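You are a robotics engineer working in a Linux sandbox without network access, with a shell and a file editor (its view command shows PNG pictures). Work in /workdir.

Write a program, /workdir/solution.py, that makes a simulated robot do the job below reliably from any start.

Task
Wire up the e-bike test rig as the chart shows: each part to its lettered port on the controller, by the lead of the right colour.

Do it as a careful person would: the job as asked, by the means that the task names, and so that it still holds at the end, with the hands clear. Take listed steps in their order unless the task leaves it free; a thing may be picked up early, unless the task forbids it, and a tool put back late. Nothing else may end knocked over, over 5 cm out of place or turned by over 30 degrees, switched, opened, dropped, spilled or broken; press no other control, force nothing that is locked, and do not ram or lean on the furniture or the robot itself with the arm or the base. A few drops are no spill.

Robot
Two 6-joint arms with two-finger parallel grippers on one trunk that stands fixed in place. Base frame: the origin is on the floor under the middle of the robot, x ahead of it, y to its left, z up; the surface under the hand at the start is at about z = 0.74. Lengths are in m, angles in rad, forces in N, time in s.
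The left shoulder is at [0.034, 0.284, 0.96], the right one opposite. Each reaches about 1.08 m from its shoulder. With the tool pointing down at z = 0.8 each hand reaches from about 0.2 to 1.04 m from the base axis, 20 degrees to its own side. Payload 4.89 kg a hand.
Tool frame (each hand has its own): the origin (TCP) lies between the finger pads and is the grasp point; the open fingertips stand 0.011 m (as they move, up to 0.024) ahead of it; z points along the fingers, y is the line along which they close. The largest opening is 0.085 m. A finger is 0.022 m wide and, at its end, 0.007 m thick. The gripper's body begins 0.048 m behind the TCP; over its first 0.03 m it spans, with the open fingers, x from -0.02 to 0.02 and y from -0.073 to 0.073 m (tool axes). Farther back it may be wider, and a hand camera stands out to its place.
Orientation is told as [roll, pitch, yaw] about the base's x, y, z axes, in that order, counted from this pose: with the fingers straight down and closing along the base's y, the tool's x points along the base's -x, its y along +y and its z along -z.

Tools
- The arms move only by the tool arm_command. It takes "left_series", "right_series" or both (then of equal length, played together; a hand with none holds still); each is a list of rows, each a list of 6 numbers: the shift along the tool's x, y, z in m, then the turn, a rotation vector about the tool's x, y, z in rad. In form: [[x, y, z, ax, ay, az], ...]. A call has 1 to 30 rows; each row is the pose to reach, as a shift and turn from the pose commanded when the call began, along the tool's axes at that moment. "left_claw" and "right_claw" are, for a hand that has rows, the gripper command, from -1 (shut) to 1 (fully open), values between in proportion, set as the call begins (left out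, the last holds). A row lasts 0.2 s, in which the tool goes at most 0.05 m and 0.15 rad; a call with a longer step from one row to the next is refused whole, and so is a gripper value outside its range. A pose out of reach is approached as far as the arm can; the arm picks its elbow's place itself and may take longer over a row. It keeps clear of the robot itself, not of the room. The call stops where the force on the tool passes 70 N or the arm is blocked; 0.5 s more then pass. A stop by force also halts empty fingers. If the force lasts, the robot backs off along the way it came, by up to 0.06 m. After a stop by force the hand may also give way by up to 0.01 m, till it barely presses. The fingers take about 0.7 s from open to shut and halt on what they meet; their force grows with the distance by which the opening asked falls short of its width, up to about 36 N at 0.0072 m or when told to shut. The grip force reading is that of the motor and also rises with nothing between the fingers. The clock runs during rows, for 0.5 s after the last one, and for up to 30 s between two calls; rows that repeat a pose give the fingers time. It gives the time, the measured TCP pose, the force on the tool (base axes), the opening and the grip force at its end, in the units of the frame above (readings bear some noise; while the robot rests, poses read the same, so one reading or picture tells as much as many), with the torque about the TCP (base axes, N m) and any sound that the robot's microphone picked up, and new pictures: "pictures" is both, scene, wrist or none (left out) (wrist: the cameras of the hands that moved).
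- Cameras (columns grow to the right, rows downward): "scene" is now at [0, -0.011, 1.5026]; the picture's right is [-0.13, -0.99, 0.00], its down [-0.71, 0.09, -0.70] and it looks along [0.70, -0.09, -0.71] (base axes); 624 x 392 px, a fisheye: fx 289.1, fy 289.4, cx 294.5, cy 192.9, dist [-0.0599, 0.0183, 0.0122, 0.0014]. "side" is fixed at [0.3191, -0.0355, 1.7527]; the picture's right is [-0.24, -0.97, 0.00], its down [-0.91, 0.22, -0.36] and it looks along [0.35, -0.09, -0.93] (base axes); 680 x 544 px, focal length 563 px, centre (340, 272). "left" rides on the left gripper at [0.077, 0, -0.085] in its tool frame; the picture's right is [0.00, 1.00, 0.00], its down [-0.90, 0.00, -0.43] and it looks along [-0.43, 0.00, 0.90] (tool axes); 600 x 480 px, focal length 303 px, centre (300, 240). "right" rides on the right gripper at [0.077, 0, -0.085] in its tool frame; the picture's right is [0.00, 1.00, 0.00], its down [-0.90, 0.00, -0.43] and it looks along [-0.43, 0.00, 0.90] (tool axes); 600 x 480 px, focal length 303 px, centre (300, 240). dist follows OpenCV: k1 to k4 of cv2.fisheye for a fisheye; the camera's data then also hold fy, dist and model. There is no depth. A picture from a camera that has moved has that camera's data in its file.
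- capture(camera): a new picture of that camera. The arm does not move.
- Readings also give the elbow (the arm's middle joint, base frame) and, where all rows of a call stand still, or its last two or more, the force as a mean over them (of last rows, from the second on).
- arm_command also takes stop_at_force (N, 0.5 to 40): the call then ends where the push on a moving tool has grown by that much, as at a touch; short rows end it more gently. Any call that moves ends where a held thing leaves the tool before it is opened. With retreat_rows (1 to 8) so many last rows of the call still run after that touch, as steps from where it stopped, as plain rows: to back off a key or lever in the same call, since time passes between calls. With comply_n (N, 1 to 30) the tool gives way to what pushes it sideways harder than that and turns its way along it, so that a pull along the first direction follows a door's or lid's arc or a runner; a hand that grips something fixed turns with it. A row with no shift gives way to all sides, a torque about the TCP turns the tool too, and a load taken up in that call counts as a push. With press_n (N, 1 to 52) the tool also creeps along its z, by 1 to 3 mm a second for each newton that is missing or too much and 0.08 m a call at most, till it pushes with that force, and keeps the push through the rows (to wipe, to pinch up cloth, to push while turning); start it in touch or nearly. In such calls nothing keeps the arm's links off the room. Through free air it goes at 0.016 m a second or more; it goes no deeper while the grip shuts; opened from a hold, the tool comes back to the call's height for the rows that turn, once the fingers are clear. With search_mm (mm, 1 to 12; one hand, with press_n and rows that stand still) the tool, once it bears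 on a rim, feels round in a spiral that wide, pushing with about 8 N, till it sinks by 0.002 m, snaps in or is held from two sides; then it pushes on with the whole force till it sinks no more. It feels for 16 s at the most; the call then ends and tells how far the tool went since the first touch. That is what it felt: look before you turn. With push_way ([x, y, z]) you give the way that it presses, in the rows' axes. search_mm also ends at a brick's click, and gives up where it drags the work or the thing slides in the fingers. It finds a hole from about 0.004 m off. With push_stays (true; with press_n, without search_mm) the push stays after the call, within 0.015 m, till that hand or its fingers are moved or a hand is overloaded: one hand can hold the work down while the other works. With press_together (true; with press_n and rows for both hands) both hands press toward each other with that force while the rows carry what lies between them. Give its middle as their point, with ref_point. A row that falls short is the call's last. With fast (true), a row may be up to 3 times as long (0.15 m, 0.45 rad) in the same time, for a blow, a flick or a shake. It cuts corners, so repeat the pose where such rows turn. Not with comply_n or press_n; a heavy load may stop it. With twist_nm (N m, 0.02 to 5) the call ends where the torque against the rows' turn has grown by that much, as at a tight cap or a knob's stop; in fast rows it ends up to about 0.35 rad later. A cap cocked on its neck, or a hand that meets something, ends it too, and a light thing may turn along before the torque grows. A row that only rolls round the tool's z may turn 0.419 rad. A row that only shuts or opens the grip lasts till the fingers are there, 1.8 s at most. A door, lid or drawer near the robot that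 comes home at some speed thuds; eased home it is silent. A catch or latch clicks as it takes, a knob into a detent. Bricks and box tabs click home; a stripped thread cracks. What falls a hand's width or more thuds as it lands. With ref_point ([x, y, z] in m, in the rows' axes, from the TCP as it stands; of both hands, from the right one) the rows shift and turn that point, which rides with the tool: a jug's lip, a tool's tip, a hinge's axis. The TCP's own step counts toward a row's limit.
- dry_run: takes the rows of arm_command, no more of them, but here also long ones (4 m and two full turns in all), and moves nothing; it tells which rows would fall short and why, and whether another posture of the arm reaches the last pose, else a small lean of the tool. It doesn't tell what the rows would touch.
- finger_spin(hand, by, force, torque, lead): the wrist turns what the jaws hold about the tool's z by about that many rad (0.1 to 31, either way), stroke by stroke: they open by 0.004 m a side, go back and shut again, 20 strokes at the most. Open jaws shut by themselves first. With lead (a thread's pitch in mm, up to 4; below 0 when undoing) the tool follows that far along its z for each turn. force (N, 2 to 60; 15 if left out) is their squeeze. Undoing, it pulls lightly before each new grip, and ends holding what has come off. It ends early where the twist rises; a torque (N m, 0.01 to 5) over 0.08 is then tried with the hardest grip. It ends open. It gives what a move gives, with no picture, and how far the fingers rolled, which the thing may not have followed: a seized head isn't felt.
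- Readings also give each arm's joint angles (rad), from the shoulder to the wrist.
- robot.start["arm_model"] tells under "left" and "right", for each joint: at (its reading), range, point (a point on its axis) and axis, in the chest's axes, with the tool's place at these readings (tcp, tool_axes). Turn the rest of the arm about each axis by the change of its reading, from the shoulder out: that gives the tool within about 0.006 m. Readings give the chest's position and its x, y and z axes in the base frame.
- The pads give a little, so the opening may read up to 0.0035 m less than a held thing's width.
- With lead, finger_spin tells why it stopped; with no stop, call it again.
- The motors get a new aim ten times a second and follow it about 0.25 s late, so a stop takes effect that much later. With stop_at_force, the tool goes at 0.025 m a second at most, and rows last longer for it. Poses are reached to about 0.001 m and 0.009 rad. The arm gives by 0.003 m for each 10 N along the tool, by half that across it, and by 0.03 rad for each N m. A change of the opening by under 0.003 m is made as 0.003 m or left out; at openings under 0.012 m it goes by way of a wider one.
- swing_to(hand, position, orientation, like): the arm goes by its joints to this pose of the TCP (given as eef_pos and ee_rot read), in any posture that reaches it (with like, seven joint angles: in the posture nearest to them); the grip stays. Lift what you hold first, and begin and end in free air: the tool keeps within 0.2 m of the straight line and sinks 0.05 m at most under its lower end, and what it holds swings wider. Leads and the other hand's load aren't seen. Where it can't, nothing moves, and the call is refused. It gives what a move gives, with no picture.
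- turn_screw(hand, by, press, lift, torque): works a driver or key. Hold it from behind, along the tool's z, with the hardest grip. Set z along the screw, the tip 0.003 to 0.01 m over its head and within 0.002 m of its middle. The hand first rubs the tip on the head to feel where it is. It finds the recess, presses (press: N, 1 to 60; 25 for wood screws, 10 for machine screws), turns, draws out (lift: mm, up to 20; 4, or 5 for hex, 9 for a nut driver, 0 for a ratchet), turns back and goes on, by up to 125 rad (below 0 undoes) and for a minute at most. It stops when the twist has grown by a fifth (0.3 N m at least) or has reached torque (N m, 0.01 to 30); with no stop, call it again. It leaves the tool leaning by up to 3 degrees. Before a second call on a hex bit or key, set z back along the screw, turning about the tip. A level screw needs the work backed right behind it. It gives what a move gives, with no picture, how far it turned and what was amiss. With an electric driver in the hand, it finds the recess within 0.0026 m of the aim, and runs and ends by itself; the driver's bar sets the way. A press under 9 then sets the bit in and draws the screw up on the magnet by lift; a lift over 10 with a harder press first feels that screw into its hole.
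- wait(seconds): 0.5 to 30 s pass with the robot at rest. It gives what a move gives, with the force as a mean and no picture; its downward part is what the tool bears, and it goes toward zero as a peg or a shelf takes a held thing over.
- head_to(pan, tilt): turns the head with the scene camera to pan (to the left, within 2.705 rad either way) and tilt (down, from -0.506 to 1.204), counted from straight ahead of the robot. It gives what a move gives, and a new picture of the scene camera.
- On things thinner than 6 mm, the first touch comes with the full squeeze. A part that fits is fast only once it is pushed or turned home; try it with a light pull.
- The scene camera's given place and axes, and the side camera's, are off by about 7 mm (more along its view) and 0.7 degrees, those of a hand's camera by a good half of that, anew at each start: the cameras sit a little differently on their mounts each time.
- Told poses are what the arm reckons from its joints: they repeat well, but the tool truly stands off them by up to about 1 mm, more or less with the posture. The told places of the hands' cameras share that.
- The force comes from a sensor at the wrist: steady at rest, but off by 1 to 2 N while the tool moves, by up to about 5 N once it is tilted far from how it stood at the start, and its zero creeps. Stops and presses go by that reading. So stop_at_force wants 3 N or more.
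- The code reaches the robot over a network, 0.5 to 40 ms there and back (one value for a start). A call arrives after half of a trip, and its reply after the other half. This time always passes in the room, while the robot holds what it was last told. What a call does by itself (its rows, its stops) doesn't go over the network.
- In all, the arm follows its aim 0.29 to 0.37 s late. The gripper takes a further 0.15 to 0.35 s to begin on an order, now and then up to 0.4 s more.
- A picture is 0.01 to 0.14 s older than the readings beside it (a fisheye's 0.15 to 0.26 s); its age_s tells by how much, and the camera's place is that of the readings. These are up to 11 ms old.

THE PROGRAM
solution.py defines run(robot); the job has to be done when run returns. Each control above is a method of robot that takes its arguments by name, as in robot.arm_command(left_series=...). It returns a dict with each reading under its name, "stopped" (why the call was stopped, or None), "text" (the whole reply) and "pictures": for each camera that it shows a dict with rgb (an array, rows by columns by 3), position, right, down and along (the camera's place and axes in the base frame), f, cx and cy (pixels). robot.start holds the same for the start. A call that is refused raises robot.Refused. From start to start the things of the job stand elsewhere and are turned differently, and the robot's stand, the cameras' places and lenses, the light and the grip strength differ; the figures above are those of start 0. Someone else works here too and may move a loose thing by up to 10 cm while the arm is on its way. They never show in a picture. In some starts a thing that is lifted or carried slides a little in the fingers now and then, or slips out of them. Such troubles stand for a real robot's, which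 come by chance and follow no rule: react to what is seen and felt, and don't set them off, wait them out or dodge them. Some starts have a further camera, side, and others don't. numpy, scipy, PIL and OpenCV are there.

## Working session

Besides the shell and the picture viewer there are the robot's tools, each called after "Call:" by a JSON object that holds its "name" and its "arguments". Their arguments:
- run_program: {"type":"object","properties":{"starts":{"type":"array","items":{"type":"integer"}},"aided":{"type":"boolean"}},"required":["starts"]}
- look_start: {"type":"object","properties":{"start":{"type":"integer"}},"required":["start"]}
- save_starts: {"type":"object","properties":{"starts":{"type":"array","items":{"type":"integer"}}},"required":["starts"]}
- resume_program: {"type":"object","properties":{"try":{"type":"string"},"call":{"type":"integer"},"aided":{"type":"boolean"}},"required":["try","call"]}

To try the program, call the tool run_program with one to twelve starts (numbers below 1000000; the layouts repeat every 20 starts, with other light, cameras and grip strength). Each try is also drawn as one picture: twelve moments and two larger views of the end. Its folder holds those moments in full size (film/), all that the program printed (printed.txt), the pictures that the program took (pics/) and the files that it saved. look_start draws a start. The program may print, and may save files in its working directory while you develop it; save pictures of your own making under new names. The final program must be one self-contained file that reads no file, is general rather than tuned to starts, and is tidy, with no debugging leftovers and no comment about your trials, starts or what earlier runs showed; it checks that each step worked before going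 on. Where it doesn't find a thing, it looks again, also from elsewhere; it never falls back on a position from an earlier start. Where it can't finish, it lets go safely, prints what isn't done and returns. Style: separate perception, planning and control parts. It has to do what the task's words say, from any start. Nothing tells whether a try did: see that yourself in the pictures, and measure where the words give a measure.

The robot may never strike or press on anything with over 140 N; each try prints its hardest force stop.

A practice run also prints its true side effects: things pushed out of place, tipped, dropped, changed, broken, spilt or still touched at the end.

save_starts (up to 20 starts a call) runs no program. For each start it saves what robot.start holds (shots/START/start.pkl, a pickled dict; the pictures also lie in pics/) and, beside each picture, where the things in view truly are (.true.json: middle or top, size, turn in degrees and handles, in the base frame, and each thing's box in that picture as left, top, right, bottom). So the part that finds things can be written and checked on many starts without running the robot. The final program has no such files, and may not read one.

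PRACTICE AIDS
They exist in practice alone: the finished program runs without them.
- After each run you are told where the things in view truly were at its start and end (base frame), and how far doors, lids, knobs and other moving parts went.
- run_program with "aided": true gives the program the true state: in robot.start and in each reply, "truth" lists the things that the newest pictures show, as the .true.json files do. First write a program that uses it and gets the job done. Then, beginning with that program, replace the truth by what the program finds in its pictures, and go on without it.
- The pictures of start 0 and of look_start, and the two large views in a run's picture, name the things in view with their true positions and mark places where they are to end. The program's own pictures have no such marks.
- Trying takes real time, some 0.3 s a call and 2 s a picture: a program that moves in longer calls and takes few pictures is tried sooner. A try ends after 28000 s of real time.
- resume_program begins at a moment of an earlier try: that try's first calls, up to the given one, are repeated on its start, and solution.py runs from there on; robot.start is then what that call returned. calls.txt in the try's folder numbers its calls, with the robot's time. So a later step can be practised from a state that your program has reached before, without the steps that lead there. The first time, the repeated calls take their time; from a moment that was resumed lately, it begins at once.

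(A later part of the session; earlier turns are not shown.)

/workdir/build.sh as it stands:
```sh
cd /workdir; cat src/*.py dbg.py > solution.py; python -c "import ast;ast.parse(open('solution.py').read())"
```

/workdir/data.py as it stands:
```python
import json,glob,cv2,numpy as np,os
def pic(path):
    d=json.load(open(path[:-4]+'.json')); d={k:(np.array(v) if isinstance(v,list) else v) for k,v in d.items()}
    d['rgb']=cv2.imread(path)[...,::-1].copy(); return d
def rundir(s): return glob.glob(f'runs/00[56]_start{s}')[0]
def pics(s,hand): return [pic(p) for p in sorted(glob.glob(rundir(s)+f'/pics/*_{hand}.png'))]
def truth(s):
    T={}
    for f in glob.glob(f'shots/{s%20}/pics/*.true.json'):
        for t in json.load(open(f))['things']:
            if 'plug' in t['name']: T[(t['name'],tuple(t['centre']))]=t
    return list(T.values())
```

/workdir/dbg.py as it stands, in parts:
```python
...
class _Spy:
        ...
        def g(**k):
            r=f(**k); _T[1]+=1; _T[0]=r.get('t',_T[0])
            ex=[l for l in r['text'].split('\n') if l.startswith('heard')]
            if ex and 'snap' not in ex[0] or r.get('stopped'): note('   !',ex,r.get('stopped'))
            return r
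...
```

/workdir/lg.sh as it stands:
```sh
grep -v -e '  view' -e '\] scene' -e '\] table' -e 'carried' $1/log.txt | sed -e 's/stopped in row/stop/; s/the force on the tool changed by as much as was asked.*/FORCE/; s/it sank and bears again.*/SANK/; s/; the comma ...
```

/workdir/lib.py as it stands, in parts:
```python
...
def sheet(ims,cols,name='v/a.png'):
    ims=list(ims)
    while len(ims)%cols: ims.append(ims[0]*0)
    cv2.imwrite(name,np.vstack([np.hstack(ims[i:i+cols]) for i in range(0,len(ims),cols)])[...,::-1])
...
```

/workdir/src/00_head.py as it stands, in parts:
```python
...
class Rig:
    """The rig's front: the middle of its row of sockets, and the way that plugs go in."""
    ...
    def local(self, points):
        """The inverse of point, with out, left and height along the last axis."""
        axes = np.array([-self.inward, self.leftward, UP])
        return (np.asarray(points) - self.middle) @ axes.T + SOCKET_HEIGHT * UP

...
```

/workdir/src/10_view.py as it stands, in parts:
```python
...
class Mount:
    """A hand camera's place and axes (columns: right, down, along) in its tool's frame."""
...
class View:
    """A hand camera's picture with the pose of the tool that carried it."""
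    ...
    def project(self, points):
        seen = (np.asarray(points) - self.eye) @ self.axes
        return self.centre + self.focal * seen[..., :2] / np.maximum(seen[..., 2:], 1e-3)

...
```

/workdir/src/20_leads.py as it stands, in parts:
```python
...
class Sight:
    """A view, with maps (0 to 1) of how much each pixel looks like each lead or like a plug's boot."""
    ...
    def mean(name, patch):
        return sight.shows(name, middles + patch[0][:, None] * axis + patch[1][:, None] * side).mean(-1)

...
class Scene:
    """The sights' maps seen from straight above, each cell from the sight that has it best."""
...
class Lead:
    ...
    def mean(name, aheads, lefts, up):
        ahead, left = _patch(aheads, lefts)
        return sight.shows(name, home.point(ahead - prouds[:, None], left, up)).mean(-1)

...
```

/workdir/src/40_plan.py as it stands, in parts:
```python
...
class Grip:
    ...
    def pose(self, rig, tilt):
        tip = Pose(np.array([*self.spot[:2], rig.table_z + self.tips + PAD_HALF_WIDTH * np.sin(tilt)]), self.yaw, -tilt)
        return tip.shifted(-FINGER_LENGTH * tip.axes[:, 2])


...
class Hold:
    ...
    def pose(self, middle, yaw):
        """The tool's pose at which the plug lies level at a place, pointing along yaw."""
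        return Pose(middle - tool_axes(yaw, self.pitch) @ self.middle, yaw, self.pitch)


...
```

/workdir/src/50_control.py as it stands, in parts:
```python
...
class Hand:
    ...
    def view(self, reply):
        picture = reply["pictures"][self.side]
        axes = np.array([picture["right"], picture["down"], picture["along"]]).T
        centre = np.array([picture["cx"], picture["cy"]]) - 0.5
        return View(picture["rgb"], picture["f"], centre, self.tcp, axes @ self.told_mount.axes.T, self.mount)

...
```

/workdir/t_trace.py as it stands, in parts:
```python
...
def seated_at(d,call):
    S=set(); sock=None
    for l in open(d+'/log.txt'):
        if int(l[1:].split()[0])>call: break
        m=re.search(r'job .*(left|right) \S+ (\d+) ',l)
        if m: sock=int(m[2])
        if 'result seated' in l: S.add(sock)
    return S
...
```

```bash
cd /workdir; cat src/25_chart.py; cat surv.py lib.py; sh build.sh
```

```text
# =============================================================================================
# Perception: the chart and the rig's labels
# =============================================================================================

# The chart leans back behind the rig.  On it, places are told to the left and up the slope.
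CHART_FOOT = -0.114
CHART_LEAN = 0.436
CHART_ROWS = 0.271 - 0.0388 * np.arange(6)
NAME_COLUMN, SWATCH_COLUMN, LETTER_COLUMN = (0.200, 0.042), (0.029, 0.005), (-0.132, -0.176)
LABEL_BAND = (0.0585, 0.0435)
WORD_SIZE, LETTER_SIZE = (96, 12), (16, 20)


def grid(across, down, step):
    """The places of a small picture's pixels, given its edges from left to right and top to bottom."""
    return np.meshgrid(np.arange(*across, -step), np.arange(*down, -step))


def chart_point(rig, left, slope):
    return rig.point(CHART_FOOT - slope * np.sin(CHART_LEAN), left, slope * np.cos(CHART_LEAN))


def colour_patch(view, points):
    return np.stack([view.sample(view.rgb[..., i].astype(np.float32), points) for i in range(3)], -1)


def ink_of(patch):
    grey = patch.mean(-1)
    return np.clip(1 - grey / (np.percentile(grey, 85) + 1), 0, 1)


def tint_of(colours):
    logs = np.log(colours + 8)
    return logs[..., [0, 2]] - logs[..., 1:2]


def normalised(ink, size):
    """The print in a patch, cut out, stretched to a size and scaled to be compared by a dot product."""
    ink = ramp(ink, 0.2 * ink.max(), 0.8 * ink.max() + 1e-6)
    spans = []
    for profile, share in ((ink.sum(1), 0.2), (ink.max(0), 0.45)):
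        marked = np.flatnonzero(profile >= share * profile.max())
        spans.append(slice(marked[0], marked[-1] + 1))
    shape = cv2.GaussianBlur(cv2.resize(ink[tuple(spans)], size, interpolation=cv2.INTER_AREA), (0, 0), 1.0)
    shape -= shape.mean()
    return shape / (np.linalg.norm(shape) + 1e-9)


def print_likeness(first, second):
    """About 1 for the same word in two typefaces; parts of a word may lie a little to the side."""
    width = first.shape[1]
    padded = np.pad(second, ((0, 0), (3, 3)), mode="edge")
    products = np.array([(first * padded[:, shift:shift + width]).sum(0) for shift in range(7)])
    if width < 48:
        return products[2:5].sum(1).max()
    return products.reshape(7, -1, 24).sum(-1).max(0).sum()


def best_pairing(scores):
    """Each row's column in the best one-to-one pairing, and its lead over the next best pairing."""
    orders = np.array(list(itertools.permutations(range(len(scores)))))
    totals = np.asarray(scores)[np.arange(len(scores)), orders].sum(1)
    second, first = np.argsort(totals)[-2:]
    return orders[first], totals[first] - totals[second]


def chart_shift(view, rig):
    """How far (left, up) the chart's rows of swatches and letters lie from their usual place."""
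    step = 0.002
    lefts, slopes = grid((0.30, -0.30), (0.40, -0.02), step)
    patch = colour_patch(view, chart_point(rig, lefts, slopes))
    tint = tint_of(patch)
    paper = np.median(tint[(np.abs(lefts) < 0.15) & (np.abs(slopes - 0.2) < 0.1)], axis=0)
    vivid = ramp(np.linalg.norm(tint - paper, axis=-1), 0.4, 0.6).astype(np.float32)
    in_row = (np.abs(slopes[..., None] - CHART_ROWS) < 0.013).any(-1)
    in_table = np.abs(slopes - CHART_ROWS.mean()) < 0.115

    def response(image, column, half_width):
        away = np.abs(lefts - np.mean(column))
        mark = in_row & (away < half_width)
        around = in_table & (away < half_width + 0.014) & ~mark
        comb = (mark / mark.sum() - around / around.sum()).astype(np.float32)
        return cv2.matchTemplate(image.astype(np.float32), comb[30:-30, 30:-30], cv2.TM_CCORR)

    fit = response(vivid, SWATCH_COLUMN, 0.019) + 2 * response(ink_of(patch), LETTER_COLUMN, 0.012)
    row, column = np.unravel_index(fit.argmax(), fit.shape)
    return (30 - column) * step, (30 - row) * step


def socket_labels(views, rig):
    """For each socket, the print over it in each of the views that show all of that."""
    labels = [[] for _ in SOCKET_OFFSETS]
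    for view in views:
        clear = view.clear_of_gripper().astype(np.float32)
        for socket, pixel in zip(*match_sockets(view, find_dark_spots(view), rig, 0.018)):
            half, size = (0.012, LETTER_SIZE) if socket in PORT_SOCKETS else (0.0325, WORD_SIZE)
            lefts, heights = grid((half, -half), LABEL_BAND, 0.0003)
            points = rig.point(0 * lefts, lefts, heights) - rig.middle + view.on_plane(pixel, rig.middle, rig.inward)
            if view.sample(clear, points).min() > 0.99:
                labels[socket].append(normalised(ink_of(colour_patch(view, points)), size))
    return labels


def read_chart(chart_view, label_views, rig):
    """For each lead's colour its two sockets, or None where chart or labels can't be read for sure."""
    left, up = chart_shift(chart_view, rig)
    labels = socket_labels(label_views, rig)

    def cell(column, row, half_height=0.0165):
        lefts, slopes = grid(column, (row + half_height, row - half_height), 0.0007)
        return colour_patch(chart_view, chart_point(rig, lefts + left, slopes + up))

    def paired(column, sockets, size):
        prints = [normalised(ink_of(cell(column, row)), size) for row in CHART_ROWS]
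        return best_pairing([[max((print_likeness(shape, label) for label in labels[socket]), default=0.0)
                              for socket in sockets] for shape in prints])

    swatches = [tint_of(np.median(cell(SWATCH_COLUMN, row, 0.008), axis=(0, 1)))
                - tint_of(np.median(cell(LETTER_COLUMN, row), axis=(0, 1))) for row in CHART_ROWS]
    colours, colour_lead = best_pairing([[-np.linalg.norm(tint - own) for own in TINTS.values()]
                                         for tint in swatches])
    parts, part_lead = paired(NAME_COLUMN, PART_SOCKETS, WORD_SIZE)
    ports, port_lead = paired(LETTER_COLUMN, PORT_SOCKETS, LETTER_SIZE)
    DEBUG_LEADS[:] = colour_lead, part_lead, port_lead, left, up
    if min(colour_lead, part_lead, port_lead) < 0.15:
        return None
    return {list(TINTS)[colour]: tuple(sorted((PART_SOCKETS[part], PORT_SOCKETS[port])))
            for colour, part, port in zip(colours, parts, ports)}

DEBUG_LEADS = []

# surv.py rundir [first last] : rectified surveys of a run
from lib import *
import sys
def load(d):
    R=pickle.load(open(d+'/rec.pkl','rb'))
    for r in R:
        r['path']=f"{d}/v{r['n']:03d}.png"
    return R
def rv(r): return View(cv2.imread(r['path'])[...,::-1].copy(),r['focal'],r['centre'],r['tcp'],r['tool'],Mount(*r['mount']))
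def rect(vs,rig,step=0.0015,far=0.33):
    O,Lf=np.meshgrid(np.arange(-0.03,far,step),np.arange(0.45,-0.45,-step),indexing='ij')
    P=rig.point(O,Lf,0*O+0.005); out=np.zeros(O.shape+(3,),np.float32)
    for v,m in zip(vs,(Lf>0,Lf<=0)): out[m]=colour_patch(v,P)[m]
    return out.astype(np.uint8).copy()
def surveys(R):
    return [(a,b) for a,b in zip(R,R[1:]) if a['call']==b['call'] and a['tool'][2,2]<-0.98 and a['rig']]
if __name__=='__main__':
    R=load(sys.argv[1]); S=surveys(R)[1:]
    if len(sys.argv)>2: S=S[int(sys.argv[2]):int(sys.argv[3])]
    ims=[]
    for a,b in S:
        im=rect([rv(a),rv(b)],Rig(*a['rig'])); cv2.putText(im,f"c{a['call']} v{a['n']}",(5,232),0,0.6,(255,255,0),2); ims.append(im)
    sheet(ims,3)
import glob,os
for _f in sorted(glob.glob('/workdir/src/*.py')): exec(compile(open(_f).read(),_f,'exec'))
import data,pickle
_a=np.arcsin(0.4301)
NOM=Mount(np.array([0.077,0,-0.085]),np.array([[0,1,0],[-np.cos(_a),0,-np.sin(_a)],[-np.sin(_a),0,np.cos(_a)]]).T)
def toview(p,mount=NOM):
    B=np.array([p['right'],p['down'],p['along']]).T
    tool=B@NOM.axes.T
    return View(p['rgb'],p['f'],np.array([p['cx'],p['cy']])-0.5,p['position']-tool@NOM.place,tool,mount)
def views(s,h): return [toview(p) for p in data.pics(s,h)]
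def sheet(ims,cols,name='v/a.png'):
    ims=list(ims)
    while len(ims)%cols: ims.append(ims[0]*0)
    cv2.imwrite(name,np.vstack([np.hstack(ims[i:i+cols]) for i in range(0,len(ims),cols)])[...,::-1])
def cviews(s,h):
    cal=pickle.load(open('/workdir/cal.pkl','rb'))[s,h]
    m=Mount(cal[0],cal[1]); return [v.with_mount(m) for v in views(s,h)],Rig(cal[2],cal[3])
```

Call:
{"name": "run_program", "arguments": {"starts": [42,43,44,45], "aided": true}}

```text
start 42: the program ran to its end; ended at 550 s after 242 calls; force stops 0; side effects: none; picture: runs/011_start42/film.png
truly, at the start (base frame, m): green lead middle [0.537, 0.35, 0.744]; green plug middle [0.65, 0.31, 0.746], turned -124.0 degrees; green plug middle [0.615, 0.259, 0.747], turned -123.0 degrees; yellow lead middle [0.552, 0.01, 0.743]; yellow plug middle [0.667, 0.044, 0.746], turned -88.0 degrees; yellow plug middle [0.669, -0.016, 0.746], turned -88.0 degrees; red lead middle [0.611, 0.253, 0.743]; red plug middle [0.727, 0.227, 0.746], turned -117.0 degrees; red plug middle [0.699, 0.173, 0.746], turned -117.0 degrees; blue lead middle [0.57, -0.176, 0.743]; blue plug middle [0.689, -0.185, 0.746], turned -110.0 degrees; blue plug middle [0.668, -0.241, 0.746], turned -101.0 degrees; white lead middle [0.606, -0.333, 0.743]; white plug middle [0.722, -0.307, 0.746], turned -92.0 degrees; white plug middle [0.72, -0.367, 0.746], turned -92.0 degrees; purple lead middle [0.561, -0.14, 0.744]
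truly, at the end (base frame, m): green lead middle [0.673, 0.175, 0.756]; green plug middle [0.762, 0.315, 0.774], turned -90.0 degrees; green plug middle [0.762, 0.037, 0.774], turned -90.0 degrees; yellow lead middle [0.651, 0.153, 0.757]; yellow plug middle [0.76, 0.235, 0.774], turned -90.0 degrees; yellow plug middle [0.762, 0.075, 0.774], turned -90.0 degrees; red lead middle [0.656, 0.059, 0.757]; red plug middle [0.762, 0.155, 0.774], turned -90.0 degrees; red plug middle [0.762, -0.039, 0.774], turned -90.0 degrees; blue lead middle [0.384, -0.163, 0.743]; blue plug middle [0.508, -0.175, 0.747], turned -106.0 degrees; blue plug middle [0.468, -0.245, 0.747], turned -111.0 degrees; white lead middle [0.606, -0.333, 0.743]; white plug middle [0.722, -0.307, 0.746], turned -92.0 degrees; white plug middle [0.72, -0.367, 0.746], turned -92.0 degrees; purple lead middle [0.385, -0.132, 0.745]
Not done: fails.

start 43: the program ran to its end; ended at 716 s after 326 calls; force stops 0; side effects: none; picture: runs/011_start43/film.png
truly, at the start (base frame, m): green lead middle [0.555, 0.363, 0.744]; green plug middle [0.672, 0.337, 0.746], turned -116.0 degrees; green plug middle [0.639, 0.275, 0.747], turned -123.0 degrees; yellow lead middle [0.613, -0.013, 0.743]; yellow plug middle [0.713, 0.052, 0.746], turned -71.0 degrees; yellow plug middle [0.732, -0.004, 0.746], turned -71.0 degrees; red lead middle [0.594, 0.262, 0.743]; red plug middle [0.704, 0.217, 0.746], turned -126.0 degrees; red plug middle [0.669, 0.169, 0.746], turned -127.0 degrees; blue lead middle [0.607, -0.241, 0.743]; blue plug middle [0.706, -0.174, 0.746], turned -71.0 degrees; blue plug middle [0.726, -0.231, 0.746], turned -71.0 degrees; white lead middle [0.488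, -0.216, 0.745]; white plug middle [0.613, -0.189, 0.747], turned -85.0 degrees; white plug middle [0.592, -0.257, 0.747], turned -89.0 degrees; purple lead middle [0.555, -0.15, 0.743]
truly, at the end (base frame, m): green lead middle [0.672, 0.176, 0.757]; green plug middle [0.762, 0.315, 0.774], turned -90.0 degrees; green plug middle [0.762, 0.037, 0.774], turned -90.0 degrees; yellow lead middle [0.652, 0.155, 0.757]; yellow plug middle [0.762, 0.235, 0.774], turned -90.0 degrees; yellow plug middle [0.762, 0.075, 0.774], turned -90.0 degrees; red lead middle [0.656, 0.06, 0.757]; red plug middle [0.762, 0.155, 0.774], turned -90.0 degrees; red plug middle [0.762, -0.039, 0.774], turned -90.0 degrees; blue lead middle [0.656, -0.098, 0.757]; blue plug middle [0.762, -0.001, 0.774], turned -90.0 degrees; blue plug middle [0.762, -0.195, 0.774], turned -90.0 degrees; white lead middle [0.652, -0.198, 0.757]; white plug middle [0.762, -0.115, 0.774], turned -90.0 degrees; white plug middle [0.762, -0.275, 0.774], turned -90.0 degrees; purple lead middle [0.672, -0.215, 0.757]

start 44: the program ran to its end; ended at 526 s after 244 calls; force stops 0; side effects: none; picture: runs/011_start44/film.png
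truly, at the start (base frame, m): green lead middle [0.646, 0.306, 0.743]; green plug middle [0.759, 0.346, 0.746], turned -85.0 degrees; green plug middle [0.764, 0.286, 0.746], turned -85.0 degrees; yellow lead middle [0.657, 0.109, 0.743]; yellow plug middle [0.768, 0.125, 0.746], turned -102.0 degrees; yellow plug middle [0.774, 0.061, 0.746], turned -100.0 degrees; red lead middle [0.583, 0.194, 0.743]; red plug middle [0.706, 0.211, 0.746], turned -93.0 degrees; red plug middle [0.69, 0.149, 0.746], turned -98.0 degrees; blue lead middle [0.631, -0.106, 0.743]; blue plug middle [0.749, -0.093, 0.746], turned -98.0 degrees; blue plug middle [0.741, -0.153, 0.746], turned -98.0 degrees; white lead middle [0.564, -0.344, 0.743]; white plug middle [0.639, -0.252, 0.746], turned -53.0 degrees; white plug middle [0.675, -0.3, 0.746], turned -53.0 degrees; purple lead middle [0.642, -0.009, 0.743]
truly, at the end (base frame, m): green lead middle [0.722, 0.226, 0.758]; green plug middle [0.812, 0.365, 0.774], turned -90.0 degrees; green plug middle [0.812, 0.087, 0.774], turned -90.0 degrees; yellow lead middle [0.702, 0.203, 0.757]; yellow plug middle [0.811, 0.285, 0.774], turned -90.0 degrees; yellow plug middle [0.812, 0.125, 0.774], turned -90.0 degrees; red lead middle [0.706, 0.109, 0.755]; red plug middle [0.812, 0.205, 0.774], turned -90.0 degrees; red plug middle [0.812, 0.011, 0.774], turned -90.0 degrees; blue lead middle [0.705, -0.049, 0.758]; blue plug middle [0.812, 0.049, 0.774], turned -90.0 degrees; blue plug middle [0.812, -0.145, 0.774], turned -90.0 degrees; white lead middle [0.702, -0.147, 0.756]; white plug middle [0.812, -0.065, 0.774], turned -90.0 degrees; white plug middle [0.812, -0.225, 0.774], turned -90.0 degrees; purple lead middle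 [0.723, -0.166, 0.756]

start 45: the program ran to its end; ended at 505 s after 235 calls; force stops 0; side effects: none; picture: runs/011_start45/film.png
truly, at the start (base frame, m): green lead middle [0.574, 0.22, 0.743]; green plug middle [0.686, 0.178, 0.746], turned -125.0 degrees; green plug middle [0.651, 0.129, 0.746], turned -125.0 degrees; yellow lead middle [0.669, -0.083, 0.743]; yellow plug middle [0.762, -0.009, 0.746], turned -66.0 degrees; yellow plug middle [0.786, -0.064, 0.746], turned -66.0 degrees; red lead middle [0.631, 0.055, 0.743]; red plug middle [0.737, 0.111, 0.746], turned -77.0 degrees; red plug middle [0.751, 0.052, 0.746], turned -77.0 degrees; blue lead middle [0.588, -0.283, 0.744]; blue plug middle [0.706, -0.296, 0.746], turned -107.0 degrees; blue plug middle [0.685, -0.352, 0.746], turned -111.0 degrees; white lead middle [0.617, -0.47, 0.743]; white plug middle [0.73, -0.433, 0.746], turned -86.0 degrees; white plug middle [0.734, -0.492, 0.746], turned -86.0 degrees; purple lead middle [0.628, -0.21, 0.743]
truly, at the end (base frame, m): green lead middle [0.722, 0.076, 0.758]; green plug middle [0.812, 0.215, 0.774], turned -90.0 degrees; green plug middle [0.812, -0.063, 0.774], turned -90.0 degrees; yellow lead middle [0.702, 0.054, 0.758]; yellow plug middle [0.811, 0.135, 0.774], turned -90.0 degrees; yellow plug middle [0.812, -0.025, 0.774], turned -90.0 degrees; red lead middle [0.706, -0.042, 0.755]; red plug middle [0.812, 0.055, 0.774], turned -90.0 degrees; red plug middle [0.812, -0.139, 0.774], turned -90.0 degrees; blue lead middle [0.706, -0.199, 0.754]; blue plug middle [0.812, -0.101, 0.774], turned -90.0 degrees; blue plug middle [0.812, -0.295, 0.773], turned -90.0 degrees; white lead middle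 [0.73, -0.287, 0.762]; white plug middle [0.812, -0.215, 0.774], turned -90.0 degrees; white plug middle [0.812, -0.375, 0.774], turned -90.0 degrees; purple lead middle [0.722, -0.313, 0.757]
```

```bash
cd /workdir; sh lg.sh runs/011_start42 200 | grep -v '\] leads' | grep -v 'push {} True'
```

```text
[9 t21 r23]    ! [] stop 7 (left hand): FORCE
[10 t22 r25] cal left [ 5.1848 -1.9366 -1.2994] ([ 0.7746 -0.0205  0.7738] 0.0006) 21
[14 t32 r33]    ! [] stop 8 (right hand): FORCE
[15 t34 r35] cal right [-0.5257 -2.5913  0.3159] ([ 0.7744 -0.0198  0.7736] 0.0008) 18
[17 t39 r41] chart None [1.3922 0.8318286 0.0000 0.0000 0.0000]
[20 t49 r51] chart None [1.3618 0.8478508 0.0000 0.0020 0.0000]
[23 t57 r60] chart None [1.3898 0.8981967 0.0000 0.0000 0.0000]
[26 t66 r69] chart {'green': (0, 4), 'yellow': (1, 3), 'red': (2, 6), 'blue': (5, 9), 'white': (8, 10), 'purple': (7, 11)} [1.3614 0.75811195 0.40922022 0.0020 -0.0020]
[28 t73 r80] job (green grip(0.471 0.396 54d g0.018 t0.0 c0.00) left 0.0000 grip(0.414 0.306 90d g0.018 t0.0 c0.00) 2.0803)
[33 t86 r92]    ! [] stop 8 (left hand): FORCE
[34 t88 r94] take grip(0.471 0.396 54d g0.018 t0.0 c0.00) -0.0001 0.0033 [ 0.5 -0.2  1.1]
[38 t95 r105] result dragged
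[40 t101 r114] job (green grip(0.411 0.298 -77d g0.018 t0.0 c0.16) right 0.0000 grip(0.294 0.358 -91d g0.018 t0.0 c0.16) 1.7055)
[45 t117 r124]    ! [] stop 8 (right hand): FORCE
[46 t118 r125] take grip(0.412 0.298 -77d g0.018 t0.0 c0.16) 0.0001 0.0033 [-0.3  0.2  0.2]
[50 t125 r137] result dragged
[52 t132 r146] job (green grip(0.293 0.365 82d g0.018 t0.0 c0.00) right 0.1500 grip(0.394 0.425 40d g0.018 t0.0 c0.00) 4.0105)
[57 t148 r156]    ! [] stop 7 (right hand): FORCE
[58 t150 r158] take grip(0.292 0.365 82d g0.018 t0.0 c0.00) 0.0000 0.0027 [0.2 0.2 0. ]
[62 t157 r166] result dragged
[64 t164 r175] job (green grip(0.393 0.432 29d g0.018 t0.0 c0.00) left 0.0000 grip(0.474 0.492 -9d g0.018 t0.0 c0.00) 3.2094)
[69 t177 r184]    ! [] stop 7 (left hand): FORCE
[70 t178 r187] take grip(0.392 0.432 29d g0.018 t0.0 c0.00) -0.0002 0.0033 [-0.3 -0.1 -0.4]
[74 t185 r197] result dragged
[76 t191 r204] job (green grip(0.474 0.493 -2d g0.018 t0.0 c0.00) left 0.0000 grip(0.474 0.343 60d g0.018 t0.0 c0.00) 3.9534)
[81 t203 r214]    ! [] stop 8 (left hand): FORCE
[82 t205 r217] take grip(0.474 0.494 -2d g0.018 t0.0 c0.00) -0.0001 0.0033 [ 0.3 -0.7  1.1]
[86 t212 r232] result dragged
[88 t218 r240] job (green grip(0.470 0.356 32d g0.018 t0.0 c0.00) left 0.0000 grip(0.374 0.326 52d g0.018 t0.0 c0.00) 2.7912)
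[93 t230 r247]    ! [] stop 8 (left hand): FORCE
[94 t232 r249] take grip(0.470 0.356 32d g0.018 t0.0 c0.00) -0.0000 0.0033 [-0.7  0.   0.1]
[98 t239 r257] result dragged
[100 t244 r265] job (green grip(0.374 0.330 54d g0.018 t0.0 c0.00) right 0.0000 grip(0.374 0.270 73d g0.018 t0.0 c0.00) 2.7505)
[105 t259 r275]    ! [] stop 8 (right hand): FORCE
[106 t260 r276] take grip(0.373 0.330 54d g0.018 t0.0 c0.00) 0.0002 0.0033 [-0.2  0.1  0.8]
[110 t267 r285] result dragged
[112 t273 r293] job (green grip(0.372 0.273 77d g0.018 t0.0 c0.00) left 0.0000 grip(0.294 0.093 123d g0.018 t0.0 c0.00) 2.7303)
[117 t287 r302]    ! [] stop 7 (left hand): FORCE
[118 t289 r304] take grip(0.372 0.273 77d g0.018 t0.0 c0.00) -0.0001 0.0033 [-0.5 -0.2  0.2]
[122 t297 r318] result dragged
[124 t304 r328] job (yellow grip(0.474 0.004 -89d g0.018 t0.0 c0.00) left 0.0000 grip(0.334 -0.026 -82d g0.018 t0.0 c0.00) 0.9641)
[129 t317 r337]    ! [] stop 8 (left hand): FORCE
[130 t319 r339] take grip(0.474 0.004 -89d g0.018 t0.0 c0.00) -0.0003 0.0033 [-0.1  0.1  0.5]
[134 t326 r351] result dragged
[136 t332 r360] job (<green 0.4034 0.2598 46d s0.95> grip(0.400 0.256 46d g0.026 t0.0047 c1.50) left 0.0000 0 3.8475)
[138 t338 r364] close <green 0.4052 0.2608 46d s0.97> grip(0.402 0.257 46d g0.026 t0.0047 c1.50)
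[142 t346 r370] take grip(0.402 0.257 46d g0.026 t0.0047 c1.50) -0.0001 0.0129 [-0.1 -0.6 -0.2]
[150 t362 r393] result seated
[152 t366 r400] job (<green 0.4762 0.2088 -81d s0.97> grip(0.475 0.214 -81d g0.026 t0.0018 c0.00) left 0.0000 4 0.0000)
[154 t374 r406] close <green 0.4765 0.2066 -79d s0.95> grip(0.476 0.212 -79d g0.026 t0.0018 c0.00)
[158 t381 r412] take grip(0.476 0.212 -79d g0.026 t0.0018 c0.00) -0.0003 0.0129 [ 0.  -0.2  0. ]
[166 t396 r437] result seated
[168 t401 r445] job (<red 0.5949 0.2609 1d s0.94> grip(0.590 0.261 1d g0.026 t0.0018 c0.03) left 0.0000 2 0.5940)
[170 t406 r450] close <red 0.5963 0.2604 1d s0.99> grip(0.591 0.260 1d g0.026 t0.0018 c0.09)
[174 t414 r457] take grip(0.591 0.260 1d g0.026 t0.0018 c0.09) 0.0003 0.0129 [ 0.  -0.5  0.1]
[182 t427 r479] result seated
[184 t432 r488] job (<red 0.6149 0.1694 31d s0.94> grip(0.611 0.167 31d g0.026 t0.0047 c0.21) left 0.0000 6 0.2116)
[186 t438 r493] close <red 0.6155 0.1698 31d s1.00> grip(0.606 0.164 31d g0.026 t0.0018 c0.40)
[190 t445 r499] take grip(0.606 0.164 31d g0.026 t0.0018 c0.40) -0.0001 0.0129 [0.6 0.3 0.5]
[198 t459 r522] result seated
[200 t464 r529] job (<yellow 0.5264 -0.0345 8d s0.96> grip(0.521 -0.035 8d g0.026 t0.0047 c0.25) left 0.0000 3 1.6138)
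[202 t470 r534] close <yellow 0.5285 -0.0348 8d s0.94> grip(0.524 -0.035 8d g0.026 t0.0018 c0.00)
[206 t477 r539] take grip(0.524 -0.035 8d g0.026 t0.0018 c0.00) -0.0004 0.0129 [-0.4 -0.1  0.3]
[214 t491 r562] result seated
[216 t496 r568] job (<yellow 0.5694 0.1532 74d s0.85> grip(0.568 0.148 74d g0.026 t0.0018 c0.00) left 0.0000 1 0.0000)
[218 t502 r574] close <yellow 0.5693 0.1550 74d s0.95> grip(0.568 0.150 74d g0.026 t0.0018 c0.00)
[222 t510 r581] take grip(0.568 0.150 74d g0.026 t0.0018 c0.00) -0.0001 0.0129 [0.2 0.  0.9]
[230 t524 r606] result seated
[232 t528 r614] job (purple grip(0.495 -0.183 -49d g0.018 t0.0 c1.13) right 0.0000 grip(0.315 -0.153 -70d g0.018 t0.0 c1.13) 4.1085)
[237 t540 r625]    ! [] stop 7 (right hand): FORCE
[238 t542 r628] take grip(0.495 -0.183 -49d g0.018 t0.0 c1.13) 0.0001 0.0036 [0.7 0.1 0.3]
[242 t550 r642] result dragged
```

View /workdir/runs/011_start43/film.png

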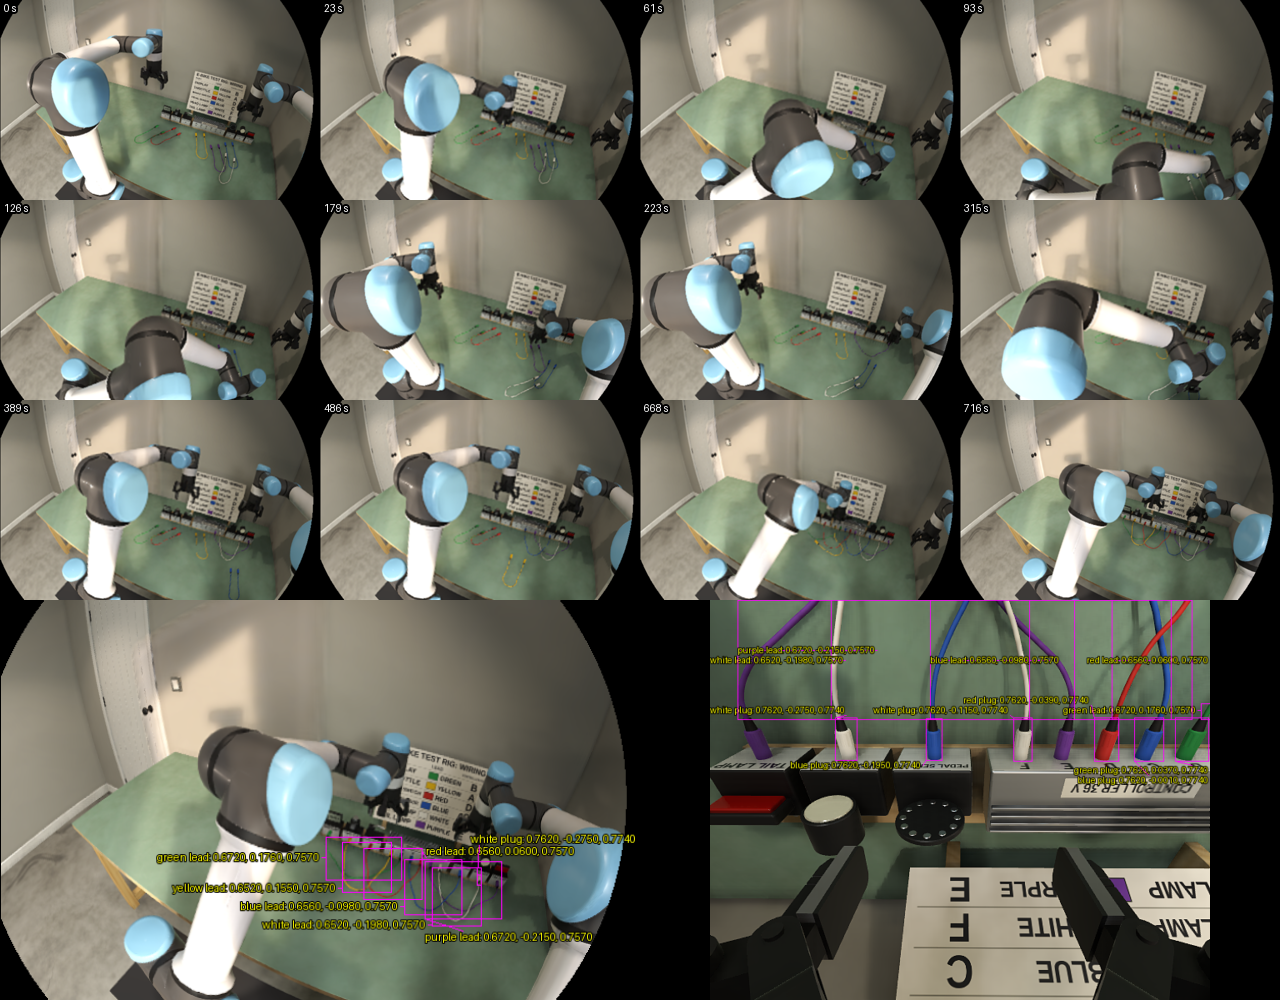

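```bash
cd /workdir; cat > lg.sh <<'EOF'
# compact log: jobs, results that are not plain successes, odd stops
grep -v -e '  view' -e '\] table' -e '\] leads' -e 'push {} True' -e '\] close' -e 'result seated' -e 'result dragged' $1/log.txt | sed -e 's/stopped in row/stop/; s/the force on the tool changed by as much as was asked.*/FORCE/; s/it sank and bears again.*/SANK/; s/; the commanded pose.*//; s/ g0.018 t0.0//g; s/ r[0-9]*\]/]/' | grep -v -e '! \[\] stop.*SANK' -e '! \[\] stop [6-9] .*FORCE' -e 'take .*) -\?0.000[0-9] 0.0\(12\|13\|03\|02\)' | cut -c1-${2:-170}
EOF
for s in 43 44 45; do echo == $s; sh lg.sh runs/011_start$s; done
cat > surv.py <<'EOF'
# surv.py rundir [first last] : rectified surveys of a run
from lib import *
import sys,re
def load(d):
    R=pickle.load(open(d+'/rec.pkl','rb'))
    for r in R:
        r['path']=f"{d}/v{r['n']:03d}.png"
    return R
def rv(r): return View(cv2.imread(r['path'])[...,::-1].copy(),r['focal'],r['centre'],r['tcp'],r['tool'],Mount(*r['mount']))
def rounds(d):
    """[(call, seated, [records])] for each 'leads' line of the log"""
    R=load(d); out=[]; cur=[]
    for l in open(d+'/log.txt'):
        m=re.match(r'\[(\d+) .*\]\s+view (\d+)',l)
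        if m: cur.append(R[int(m[2])]); continue
        m=re.match(r'\[(\d+) [^\]]*\] leads \[([\d ]*)\]',l)
        if m: out.append((int(m[1]),{int(x) for x in m[2].split()},cur)); 
        if re.match(r'\[[^\]]*\] (result|chart|leads)',l): cur=[]
    return out
def scene_of(recs):
    rigs={r['side']:Rig(*r['rig']) for r in recs}
    rig=Rig(np.mean([g.middle for g in rigs.values()],0),np.mean([g.yaw for g in rigs.values()]))
    return Scene([Sight(rv(r),rigs[r['side']]) for r in recs],rig)
def picture(sc,far=0.53,scale=0.62):
    P=sc.places; out=np.zeros(P.shape[:2]+(3,),np.float32)
    for i,s in enumerate(sc.sights):
        at=s.view.project(P).astype(np.float32); m=sc.source==i
        out[m]=cv2.remap(s.view.rgb,at,None,cv2.INTER_LINEAR)[m]
    return out.astype(np.uint8)
def topix(sc,p):
    l=sc.rig.local(p); return np.stack([(l[...,1]-sc.LEFTS[0])/sc.STEP,(l[...,0]-sc.OUTS[0])/sc.STEP],-1)
def finish(im,txt,scale=0.6):
    im=cv2.resize(im[:,::-1][:,60:-100],None,fx=scale,fy=scale,interpolation=cv2.INTER_AREA).copy()
    cv2.putText(im,txt,(5,im.shape[0]-8),0,0.55,(255,255,0),2); return im
if __name__=='__main__':
    S=rounds(sys.argv[1])
    if len(sys.argv)>2: S=S[int(sys.argv[2]):int(sys.argv[3])]
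    sheet([finish(picture(scene_of(recs)),f'c{c}') for c,se,recs in S],3)
EOF
python surv.py runs/011_start42 0 12
```

```text
== 43
[10 t23] cal left [ 2.8084 -0.4715 -0.9804] ([ 0.773  -0.0196  0.7738] -0.0076) 17
[15 t34] cal right [-2.2656 -0.349   5.3193] ([ 0.7748 -0.02    0.7743] -0.0010) 16
[17 t42] chart {'green': (0, 4), 'yellow': (1, 3), 'red': (2, 6), 'blue': (5, 9), 'white': (8, 10), 'purple': (7, 11)} [1.3807 0.7906141 0.2155 0.0000 0.0000]
[19 t48] job (white grip(0.409 -0.199 -109d c0.00) left 0.0000 grip(0.312 -0.378 -58d c0.00) 2.1637)
[31 t79] job (white grip(0.310 -0.378 -59d c0.00) left 0.0000 grip(0.313 -0.258 -104d c0.00) 1.9387)
[43 t110] job (white grip(0.309 -0.258 73d c0.00) left 0.0000 grip(0.293 -0.108 21d c0.00) 3.0243)
[55 t141] job (white grip(0.303 -0.103 16d c0.16) right 0.0000 grip(0.294 -0.013 -4d c0.16) 3.2177)
[67 t170] job (<purple 0.6478 -0.0740 28d s0.97> grip(0.643 -0.076 28d g0.026 t0.0018 c0.00) right 0.0000 7 0.0000)
[83 t203] job (<purple 0.7055 -0.1417 -4d s0.92> grip(0.700 -0.141 -4d g0.026 t0.0018 c0.00) right 0.0000 11 0.0000)
[99 t237] job (blue grip(0.375 -0.202 -54d c0.64) right 0.0000 grip(0.433 -0.262 -33d c0.64) 2.6831)
[111 t263] job (blue grip(0.428 -0.262 -27d c0.64) left 0.0000 grip(0.333 -0.322 -5d c0.64) 3.0656)
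[123 t292] job (white grip(0.314 -0.248 -73d c0.00) left 0.0000 grip(0.314 -0.168 -37d c0.00) 0.8221)
[135 t321] job (<white 0.3522 -0.2003 -38d s0.97> grip(0.348 -0.197 -38d g0.026 t0.0018 c0.00) right 0.0000 10 2.3966)
[151 t357] job (<white 0.5408 -0.1138 95d s0.91> grip(0.541 -0.119 95d g0.026 t0.0018 c0.00) right 0.0000 8 0.0000)
[157 t372] take grip(0.541 -0.117 95d g0.026 t0.0018 c0.00) 0.0010 0.0128 [-0.1  0.3  0.4]
[167 t392] job (yellow grip(0.540 -0.041 -77d c0.00) right 0.0000 grip(0.334 -0.010 -99d c0.00) 0.9905)
[179 t421] job (<blue 0.5128 -0.2955 9d s0.95> grip(0.508 -0.296 9d g0.026 t0.0018 c0.00) right 0.0000 9 1.4610)
[195 t454] job (<blue 0.5711 -0.1130 73d s0.90> grip(0.570 -0.118 73d g0.026 t0.0018 c0.00) right 0.0000 5 0.0000)
[211 t488] job (red grip(0.529 0.306 49d c0.08) left 0.0000 grip(0.335 0.186 106d c0.08) 1.5974)
[223 t517] job (<green 0.6719 0.3358 -25d s0.93> grip(0.667 0.338 -25d g0.026 t0.0018 c0.08) left 0.0000 0 0.0782)
[239 t547] job (<green 0.6522 0.2419 -40d s0.98> grip(0.648 0.245 -40d g0.026 t0.0018 c0.00) left 0.0000 4 0.0000)
[255 t579] job (<red 0.5018 0.2734 10d s0.96> grip(0.497 0.272 10d g0.026 t0.0018 c0.00) left 0.0000 2 1.1638)
[271 t611] job (<red 0.6097 0.0675 -55d s0.90> grip(0.607 0.072 -55d g0.026 t0.0018 c0.00) left 0.0000 6 0.0000)
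[287 t642] job (<yellow 0.5195 -0.0573 -1d s0.94> grip(0.514 -0.057 -1d g0.026 t0.0018 c0.05) left 0.0000 3 1.3194)
[303 t674] job (<yellow 0.5971 0.1572 59d s0.93> grip(0.595 0.153 59d g0.026 t0.0018 c0.00) left 0.0000 1 0.0000)
[313 t695] push {} False [0.0185 0.2546 0.0536] [-20.8  -1.2   3.3] None
[315 t700] push {'ref_point': [-0.023092899444706695, -6.043486819355126e-21, 0.019725822527868662]} True [0.0174 0.2546 0.0527] [-25.5  -0.7  -1.9] None
[320 t707] push {} False [0.0181 0.2546 0.0561] [-21.9  -2.4   4.2] None
[326 t716] inspect green 0 True 0.0000 [0.999698 0.9961968 0.0000]
[326 t716] inspect green 4 True -0.0010 [0.9841772 0.9528518 -0.0010]
[326 t716] inspect yellow 1 True 0.0000 [1.0 0.8972015 0.0000]
[326 t716] inspect yellow 3 True -0.0005 [0.9988795 0.88139445 -0.0005]
[326 t716] inspect red 2 True -0.0015 [0.99957603 0.8249817 -0.0015]
[326 t716] inspect red 6 True -0.0020 [0.9999109 0.8577998 -0.0020]
[326 t716] inspect blue 5 True -0.0010 [0.96434265 0.92607856 -0.0010]
[326 t716] inspect blue 9 True -0.0025 [1.0 0.94752437 -0.0025]
[326 t716] inspect white 8 True None [0.11111111 0.98782843 -0.0030]
[326 t716] inspect white 10 True None [0.11111111 0.9926327 -0.0030]
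[326 t716] inspect purple 7 True -0.0020 [1.0 0.90724283 -0.0020]
[326 t716] inspect purple 11 True -0.0030 [1.0 0.8915994 -0.0030]
== 44
[10 t23] cal left [ 1.7848  0.6719 -0.4855] ([0.8246 0.0303 0.774 ] 0.0008) 16
[15 t34] cal right [ 3.2522 -2.929   1.8195] ([0.8228 0.0294 0.773 ] 0.0058) 15
[17 t39] chart None [1.3362 0.5768094 0.0000 0.0000 0.0000]
[20 t47] chart None [1.3548 0.09118748 0.0000 0.0000 0.0000]
[23 t57] chart None [1.3390 0.4815073 0.0000 0.0000 0.0000]
[26 t66] chart {'green': (0, 4), 'yellow': (1, 3), 'red': (2, 6), 'blue': (5, 9), 'white': (8, 10), 'purple': (7, 11)} [1.3623 0.15169573 0.43791866 0.0000 0.0000]
[28 t73] job (blue grip(0.550 -0.098 82d c0.00) right 0.0000 grip(0.364 -0.098 88d c0.00) 0.9542)
[40 t102] job (<purple 0.7542 -0.0466 -3d s0.94> grip(0.749 -0.046 -3d g0.026 t0.0018 c0.00) right 0.0000 11 2.1185)
[56 t136] job (<purple 0.7485 -0.0200 62d s0.93> grip(0.746 -0.024 62d g0.026 t0.0018 c0.00) right 0.0000 7 0.0000)
[72 t171] job (<white 0.6744 -0.2990 37d s0.96> grip(0.670 -0.302 37d g0.026 t0.0018 c0.01) right 0.0000 10 0.4890)
[88 t204] job (<white 0.6561 -0.1582 65d s0.91> grip(0.654 -0.163 65d g0.019 t0.0018 c0.43) right 0.0000 8 0.4297)
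[104 t238] job (yellow grip(0.580 0.111 89d c0.08) left 0.0000 grip(0.343 0.111 95d c0.08) 1.1719)
[116 t268] job (<red 0.6868 0.2094 -14d s0.90> grip(0.682 0.211 -14d g0.026 t0.0018 c0.00) left 0.0000 2 0.9181)
[132 t299] job (<red 0.6192 0.1069 -79d s0.96> grip(0.618 0.112 -79d g0.026 t0.0018 c0.00) left 0.0000 6 0.0000)
[148 t332] job (<green 0.7587 0.3465 5d s0.90> grip(0.754 0.346 5d g0.026 t0.0018 c0.00) left 0.0000 0 0.0000)
[164 t362] job (<green 0.7691 0.2834 -2d s0.95> grip(0.764 0.284 -2d g0.026 t0.0018 c0.00) left 0.0000 4 0.0000)
[180 t394] job (<blue 0.5545 -0.1414 -1d s0.96> grip(0.549 -0.141 -1d g0.026 t0.0018 c0.00) right 0.0000 9 1.5730)
[196 t428] job (<blue 0.5830 -0.0215 87d s0.98> grip(0.583 -0.027 87d g0.026 t0.0018 c0.00) right 0.0000 5 0.0000)
[212 t461] job (<yellow 0.5362 0.0715 -1d s0.91> grip(0.531 0.072 -1d g0.026 t0.0047 c0.21) left 0.0000 3 2.0170)
[228 t493] job (<yellow 0.5681 0.2215 94d s0.87> grip(0.568 0.217 94d g0.026 t0.0018 c0.00) left 0.0000 1 0.0000)
[244 t526] inspect green 0 True -0.0030 [1.0 1.0 -0.0030]
[244 t526] inspect green 4 True -0.0020 [0.99908674 0.969665 -0.0020]
[244 t526] inspect yellow 1 True -0.0020 [0.99884933 0.8773411 -0.0020]
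[244 t526] inspect yellow 3 True -0.0020 [0.9997055 0.880003 -0.0020]
[244 t526] inspect red 2 True -0.0030 [1.0 0.8524089 -0.0030]
[244 t526] inspect red 6 True 0.0000 [0.9084044 0.6244357 0.0000]
[244 t526] inspect blue 5 True -0.0025 [0.9844288 0.9512818 -0.0025]
[244 t526] inspect blue 9 True -0.0005 [1.0 0.9553154 -0.0005]
[244 t526] inspect white 8 True None [0.11111111 0.7935737 -0.0005]
[244 t526] inspect white 10 True None [0.11111111 0.9516154 -0.0005]
[244 t526] inspect purple 7 True -0.0005 [0.949722 0.68796015 -0.0005]
[244 t526] inspect purple 11 True 0.0000 [1.0 0.8442918 0.0000]
== 45
[10 t22] cal left [ 1.0732  1.5822 -0.6543] ([ 0.8249 -0.1191  0.7741] 0.0014) 21
[15 t34] cal right [2.5718 0.3643 2.9317] ([ 0.8246 -0.1201  0.7736] -0.0005) 18
[17 t41] chart {'green': (0, 4), 'yellow': (1, 3), 'red': (2, 6), 'blue': (5, 9), 'white': (8, 10), 'purple': (7, 11)} [1.3806 0.8413315 0.2130 0.0020 0.0000]
[19 t47] job (yellow grip(0.598 -0.117 -73d c0.08) left 0.0000 grip(0.385 -0.117 -93d c0.08) 1.0402)
[31 t78] job (<red 0.7512 0.0527 13d s0.94> grip(0.746 0.052 13d g0.026 t0.0018 c0.00) right 0.0000 6 1.3984)
[47 t112] job (<red 0.7384 0.1097 53d s0.91> grip(0.735 0.106 53d g0.026 t0.0018 c0.00) left 0.0000 2 0.0000)
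[63 t144] job (<green 0.6851 0.1784 -33d s0.90> grip(0.681 0.181 -33d g0.026 t0.0018 c0.00) left 0.0000 0 0.5497)
[79 t176] job (<green 0.6563 0.1130 -58d s0.97> grip(0.654 0.117 -58d g0.026 t0.0018 c0.00) left 0.0000 4 0.0000)
[95 t209] job (<yellow 0.5737 -0.1411 9d s0.94> grip(0.569 -0.142 9d g0.026 t0.0018 c0.12) left 0.0000 3 1.4460)
[111 t241] job (<yellow 0.6009 0.0501 85d s0.87> grip(0.600 0.045 85d g0.026 t0.0018 c0.00) left 0.0000 1 0.0000)
[127 t275] job (purple grip(0.550 -0.211 74d c0.08) right 0.0000 grip(0.365 -0.031 32d c0.08) 2.1811)
[139 t304] job (<blue 0.6853 -0.3523 -21d s0.99> grip(0.681 -0.350 -21d g0.026 t0.0018 c0.00) right 0.0000 9 0.0000)
[155 t337] job (<blue 0.7644 -0.2766 -18d s0.95> grip(0.754 -0.273 -18d g0.019 t0.0018 c0.81) right 0.0000 5 0.8128)
[171 t370] job (<white 0.7351 -0.4930 3d s0.96> grip(0.730 -0.493 3d g0.026 t0.0047 c0.36) right 0.0000 10 0.3581)
[187 t402] job (<white 0.7592 -0.4272 -52d s0.99> grip(0.756 -0.423 -52d g0.026 t0.0018 c0.00) right 0.0000 8 0.0000)
[203 t435] job (<purple 0.5506 -0.1026 -27d s0.96> grip(0.546 -0.100 -27d g0.026 t0.0018 c0.09) right 0.0000 7 2.3550)
[219 t468] job (<purple 0.4852 -0.2107 -132d s0.94> grip(0.489 -0.207 -132d g0.026 t0.0018 c0.00) right 0.0000 11 0.0000)
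[235 t504] inspect green 0 True -0.0010 [1.0 0.9924771 -0.0010]
[235 t504] inspect green 4 True -0.0005 [0.99713874 0.9887883 -0.0005]
[235 t504] inspect yellow 1 True -0.0005 [0.9975207 0.8803702 -0.0005]
[235 t504] inspect yellow 3 True -0.0010 [1.0 0.91794896 -0.0010]
[235 t504] inspect red 2 True -0.0010 [0.99996036 0.9108291 -0.0010]
[235 t504] inspect red 6 True -0.0005 [0.98241657 0.8013528 -0.0005]
[235 t504] inspect blue 5 True -0.0010 [0.9797462 0.932369 -0.0010]
[235 t504] inspect blue 9 True 0.0000 [1.0 0.98245597 0.0000]
[235 t504] inspect white 8 True None [0.11111111 0.9400441 -0.0005]
[235 t504] inspect white 10 True None [0.11111111 0.98997587 -0.0010]
[235 t504] inspect purple 7 True -0.0005 [1.0 0.8263806 -0.0005]
[235 t504] inspect purple 11 True -0.0010 [1.0 0.9168294 -0.0010]
```

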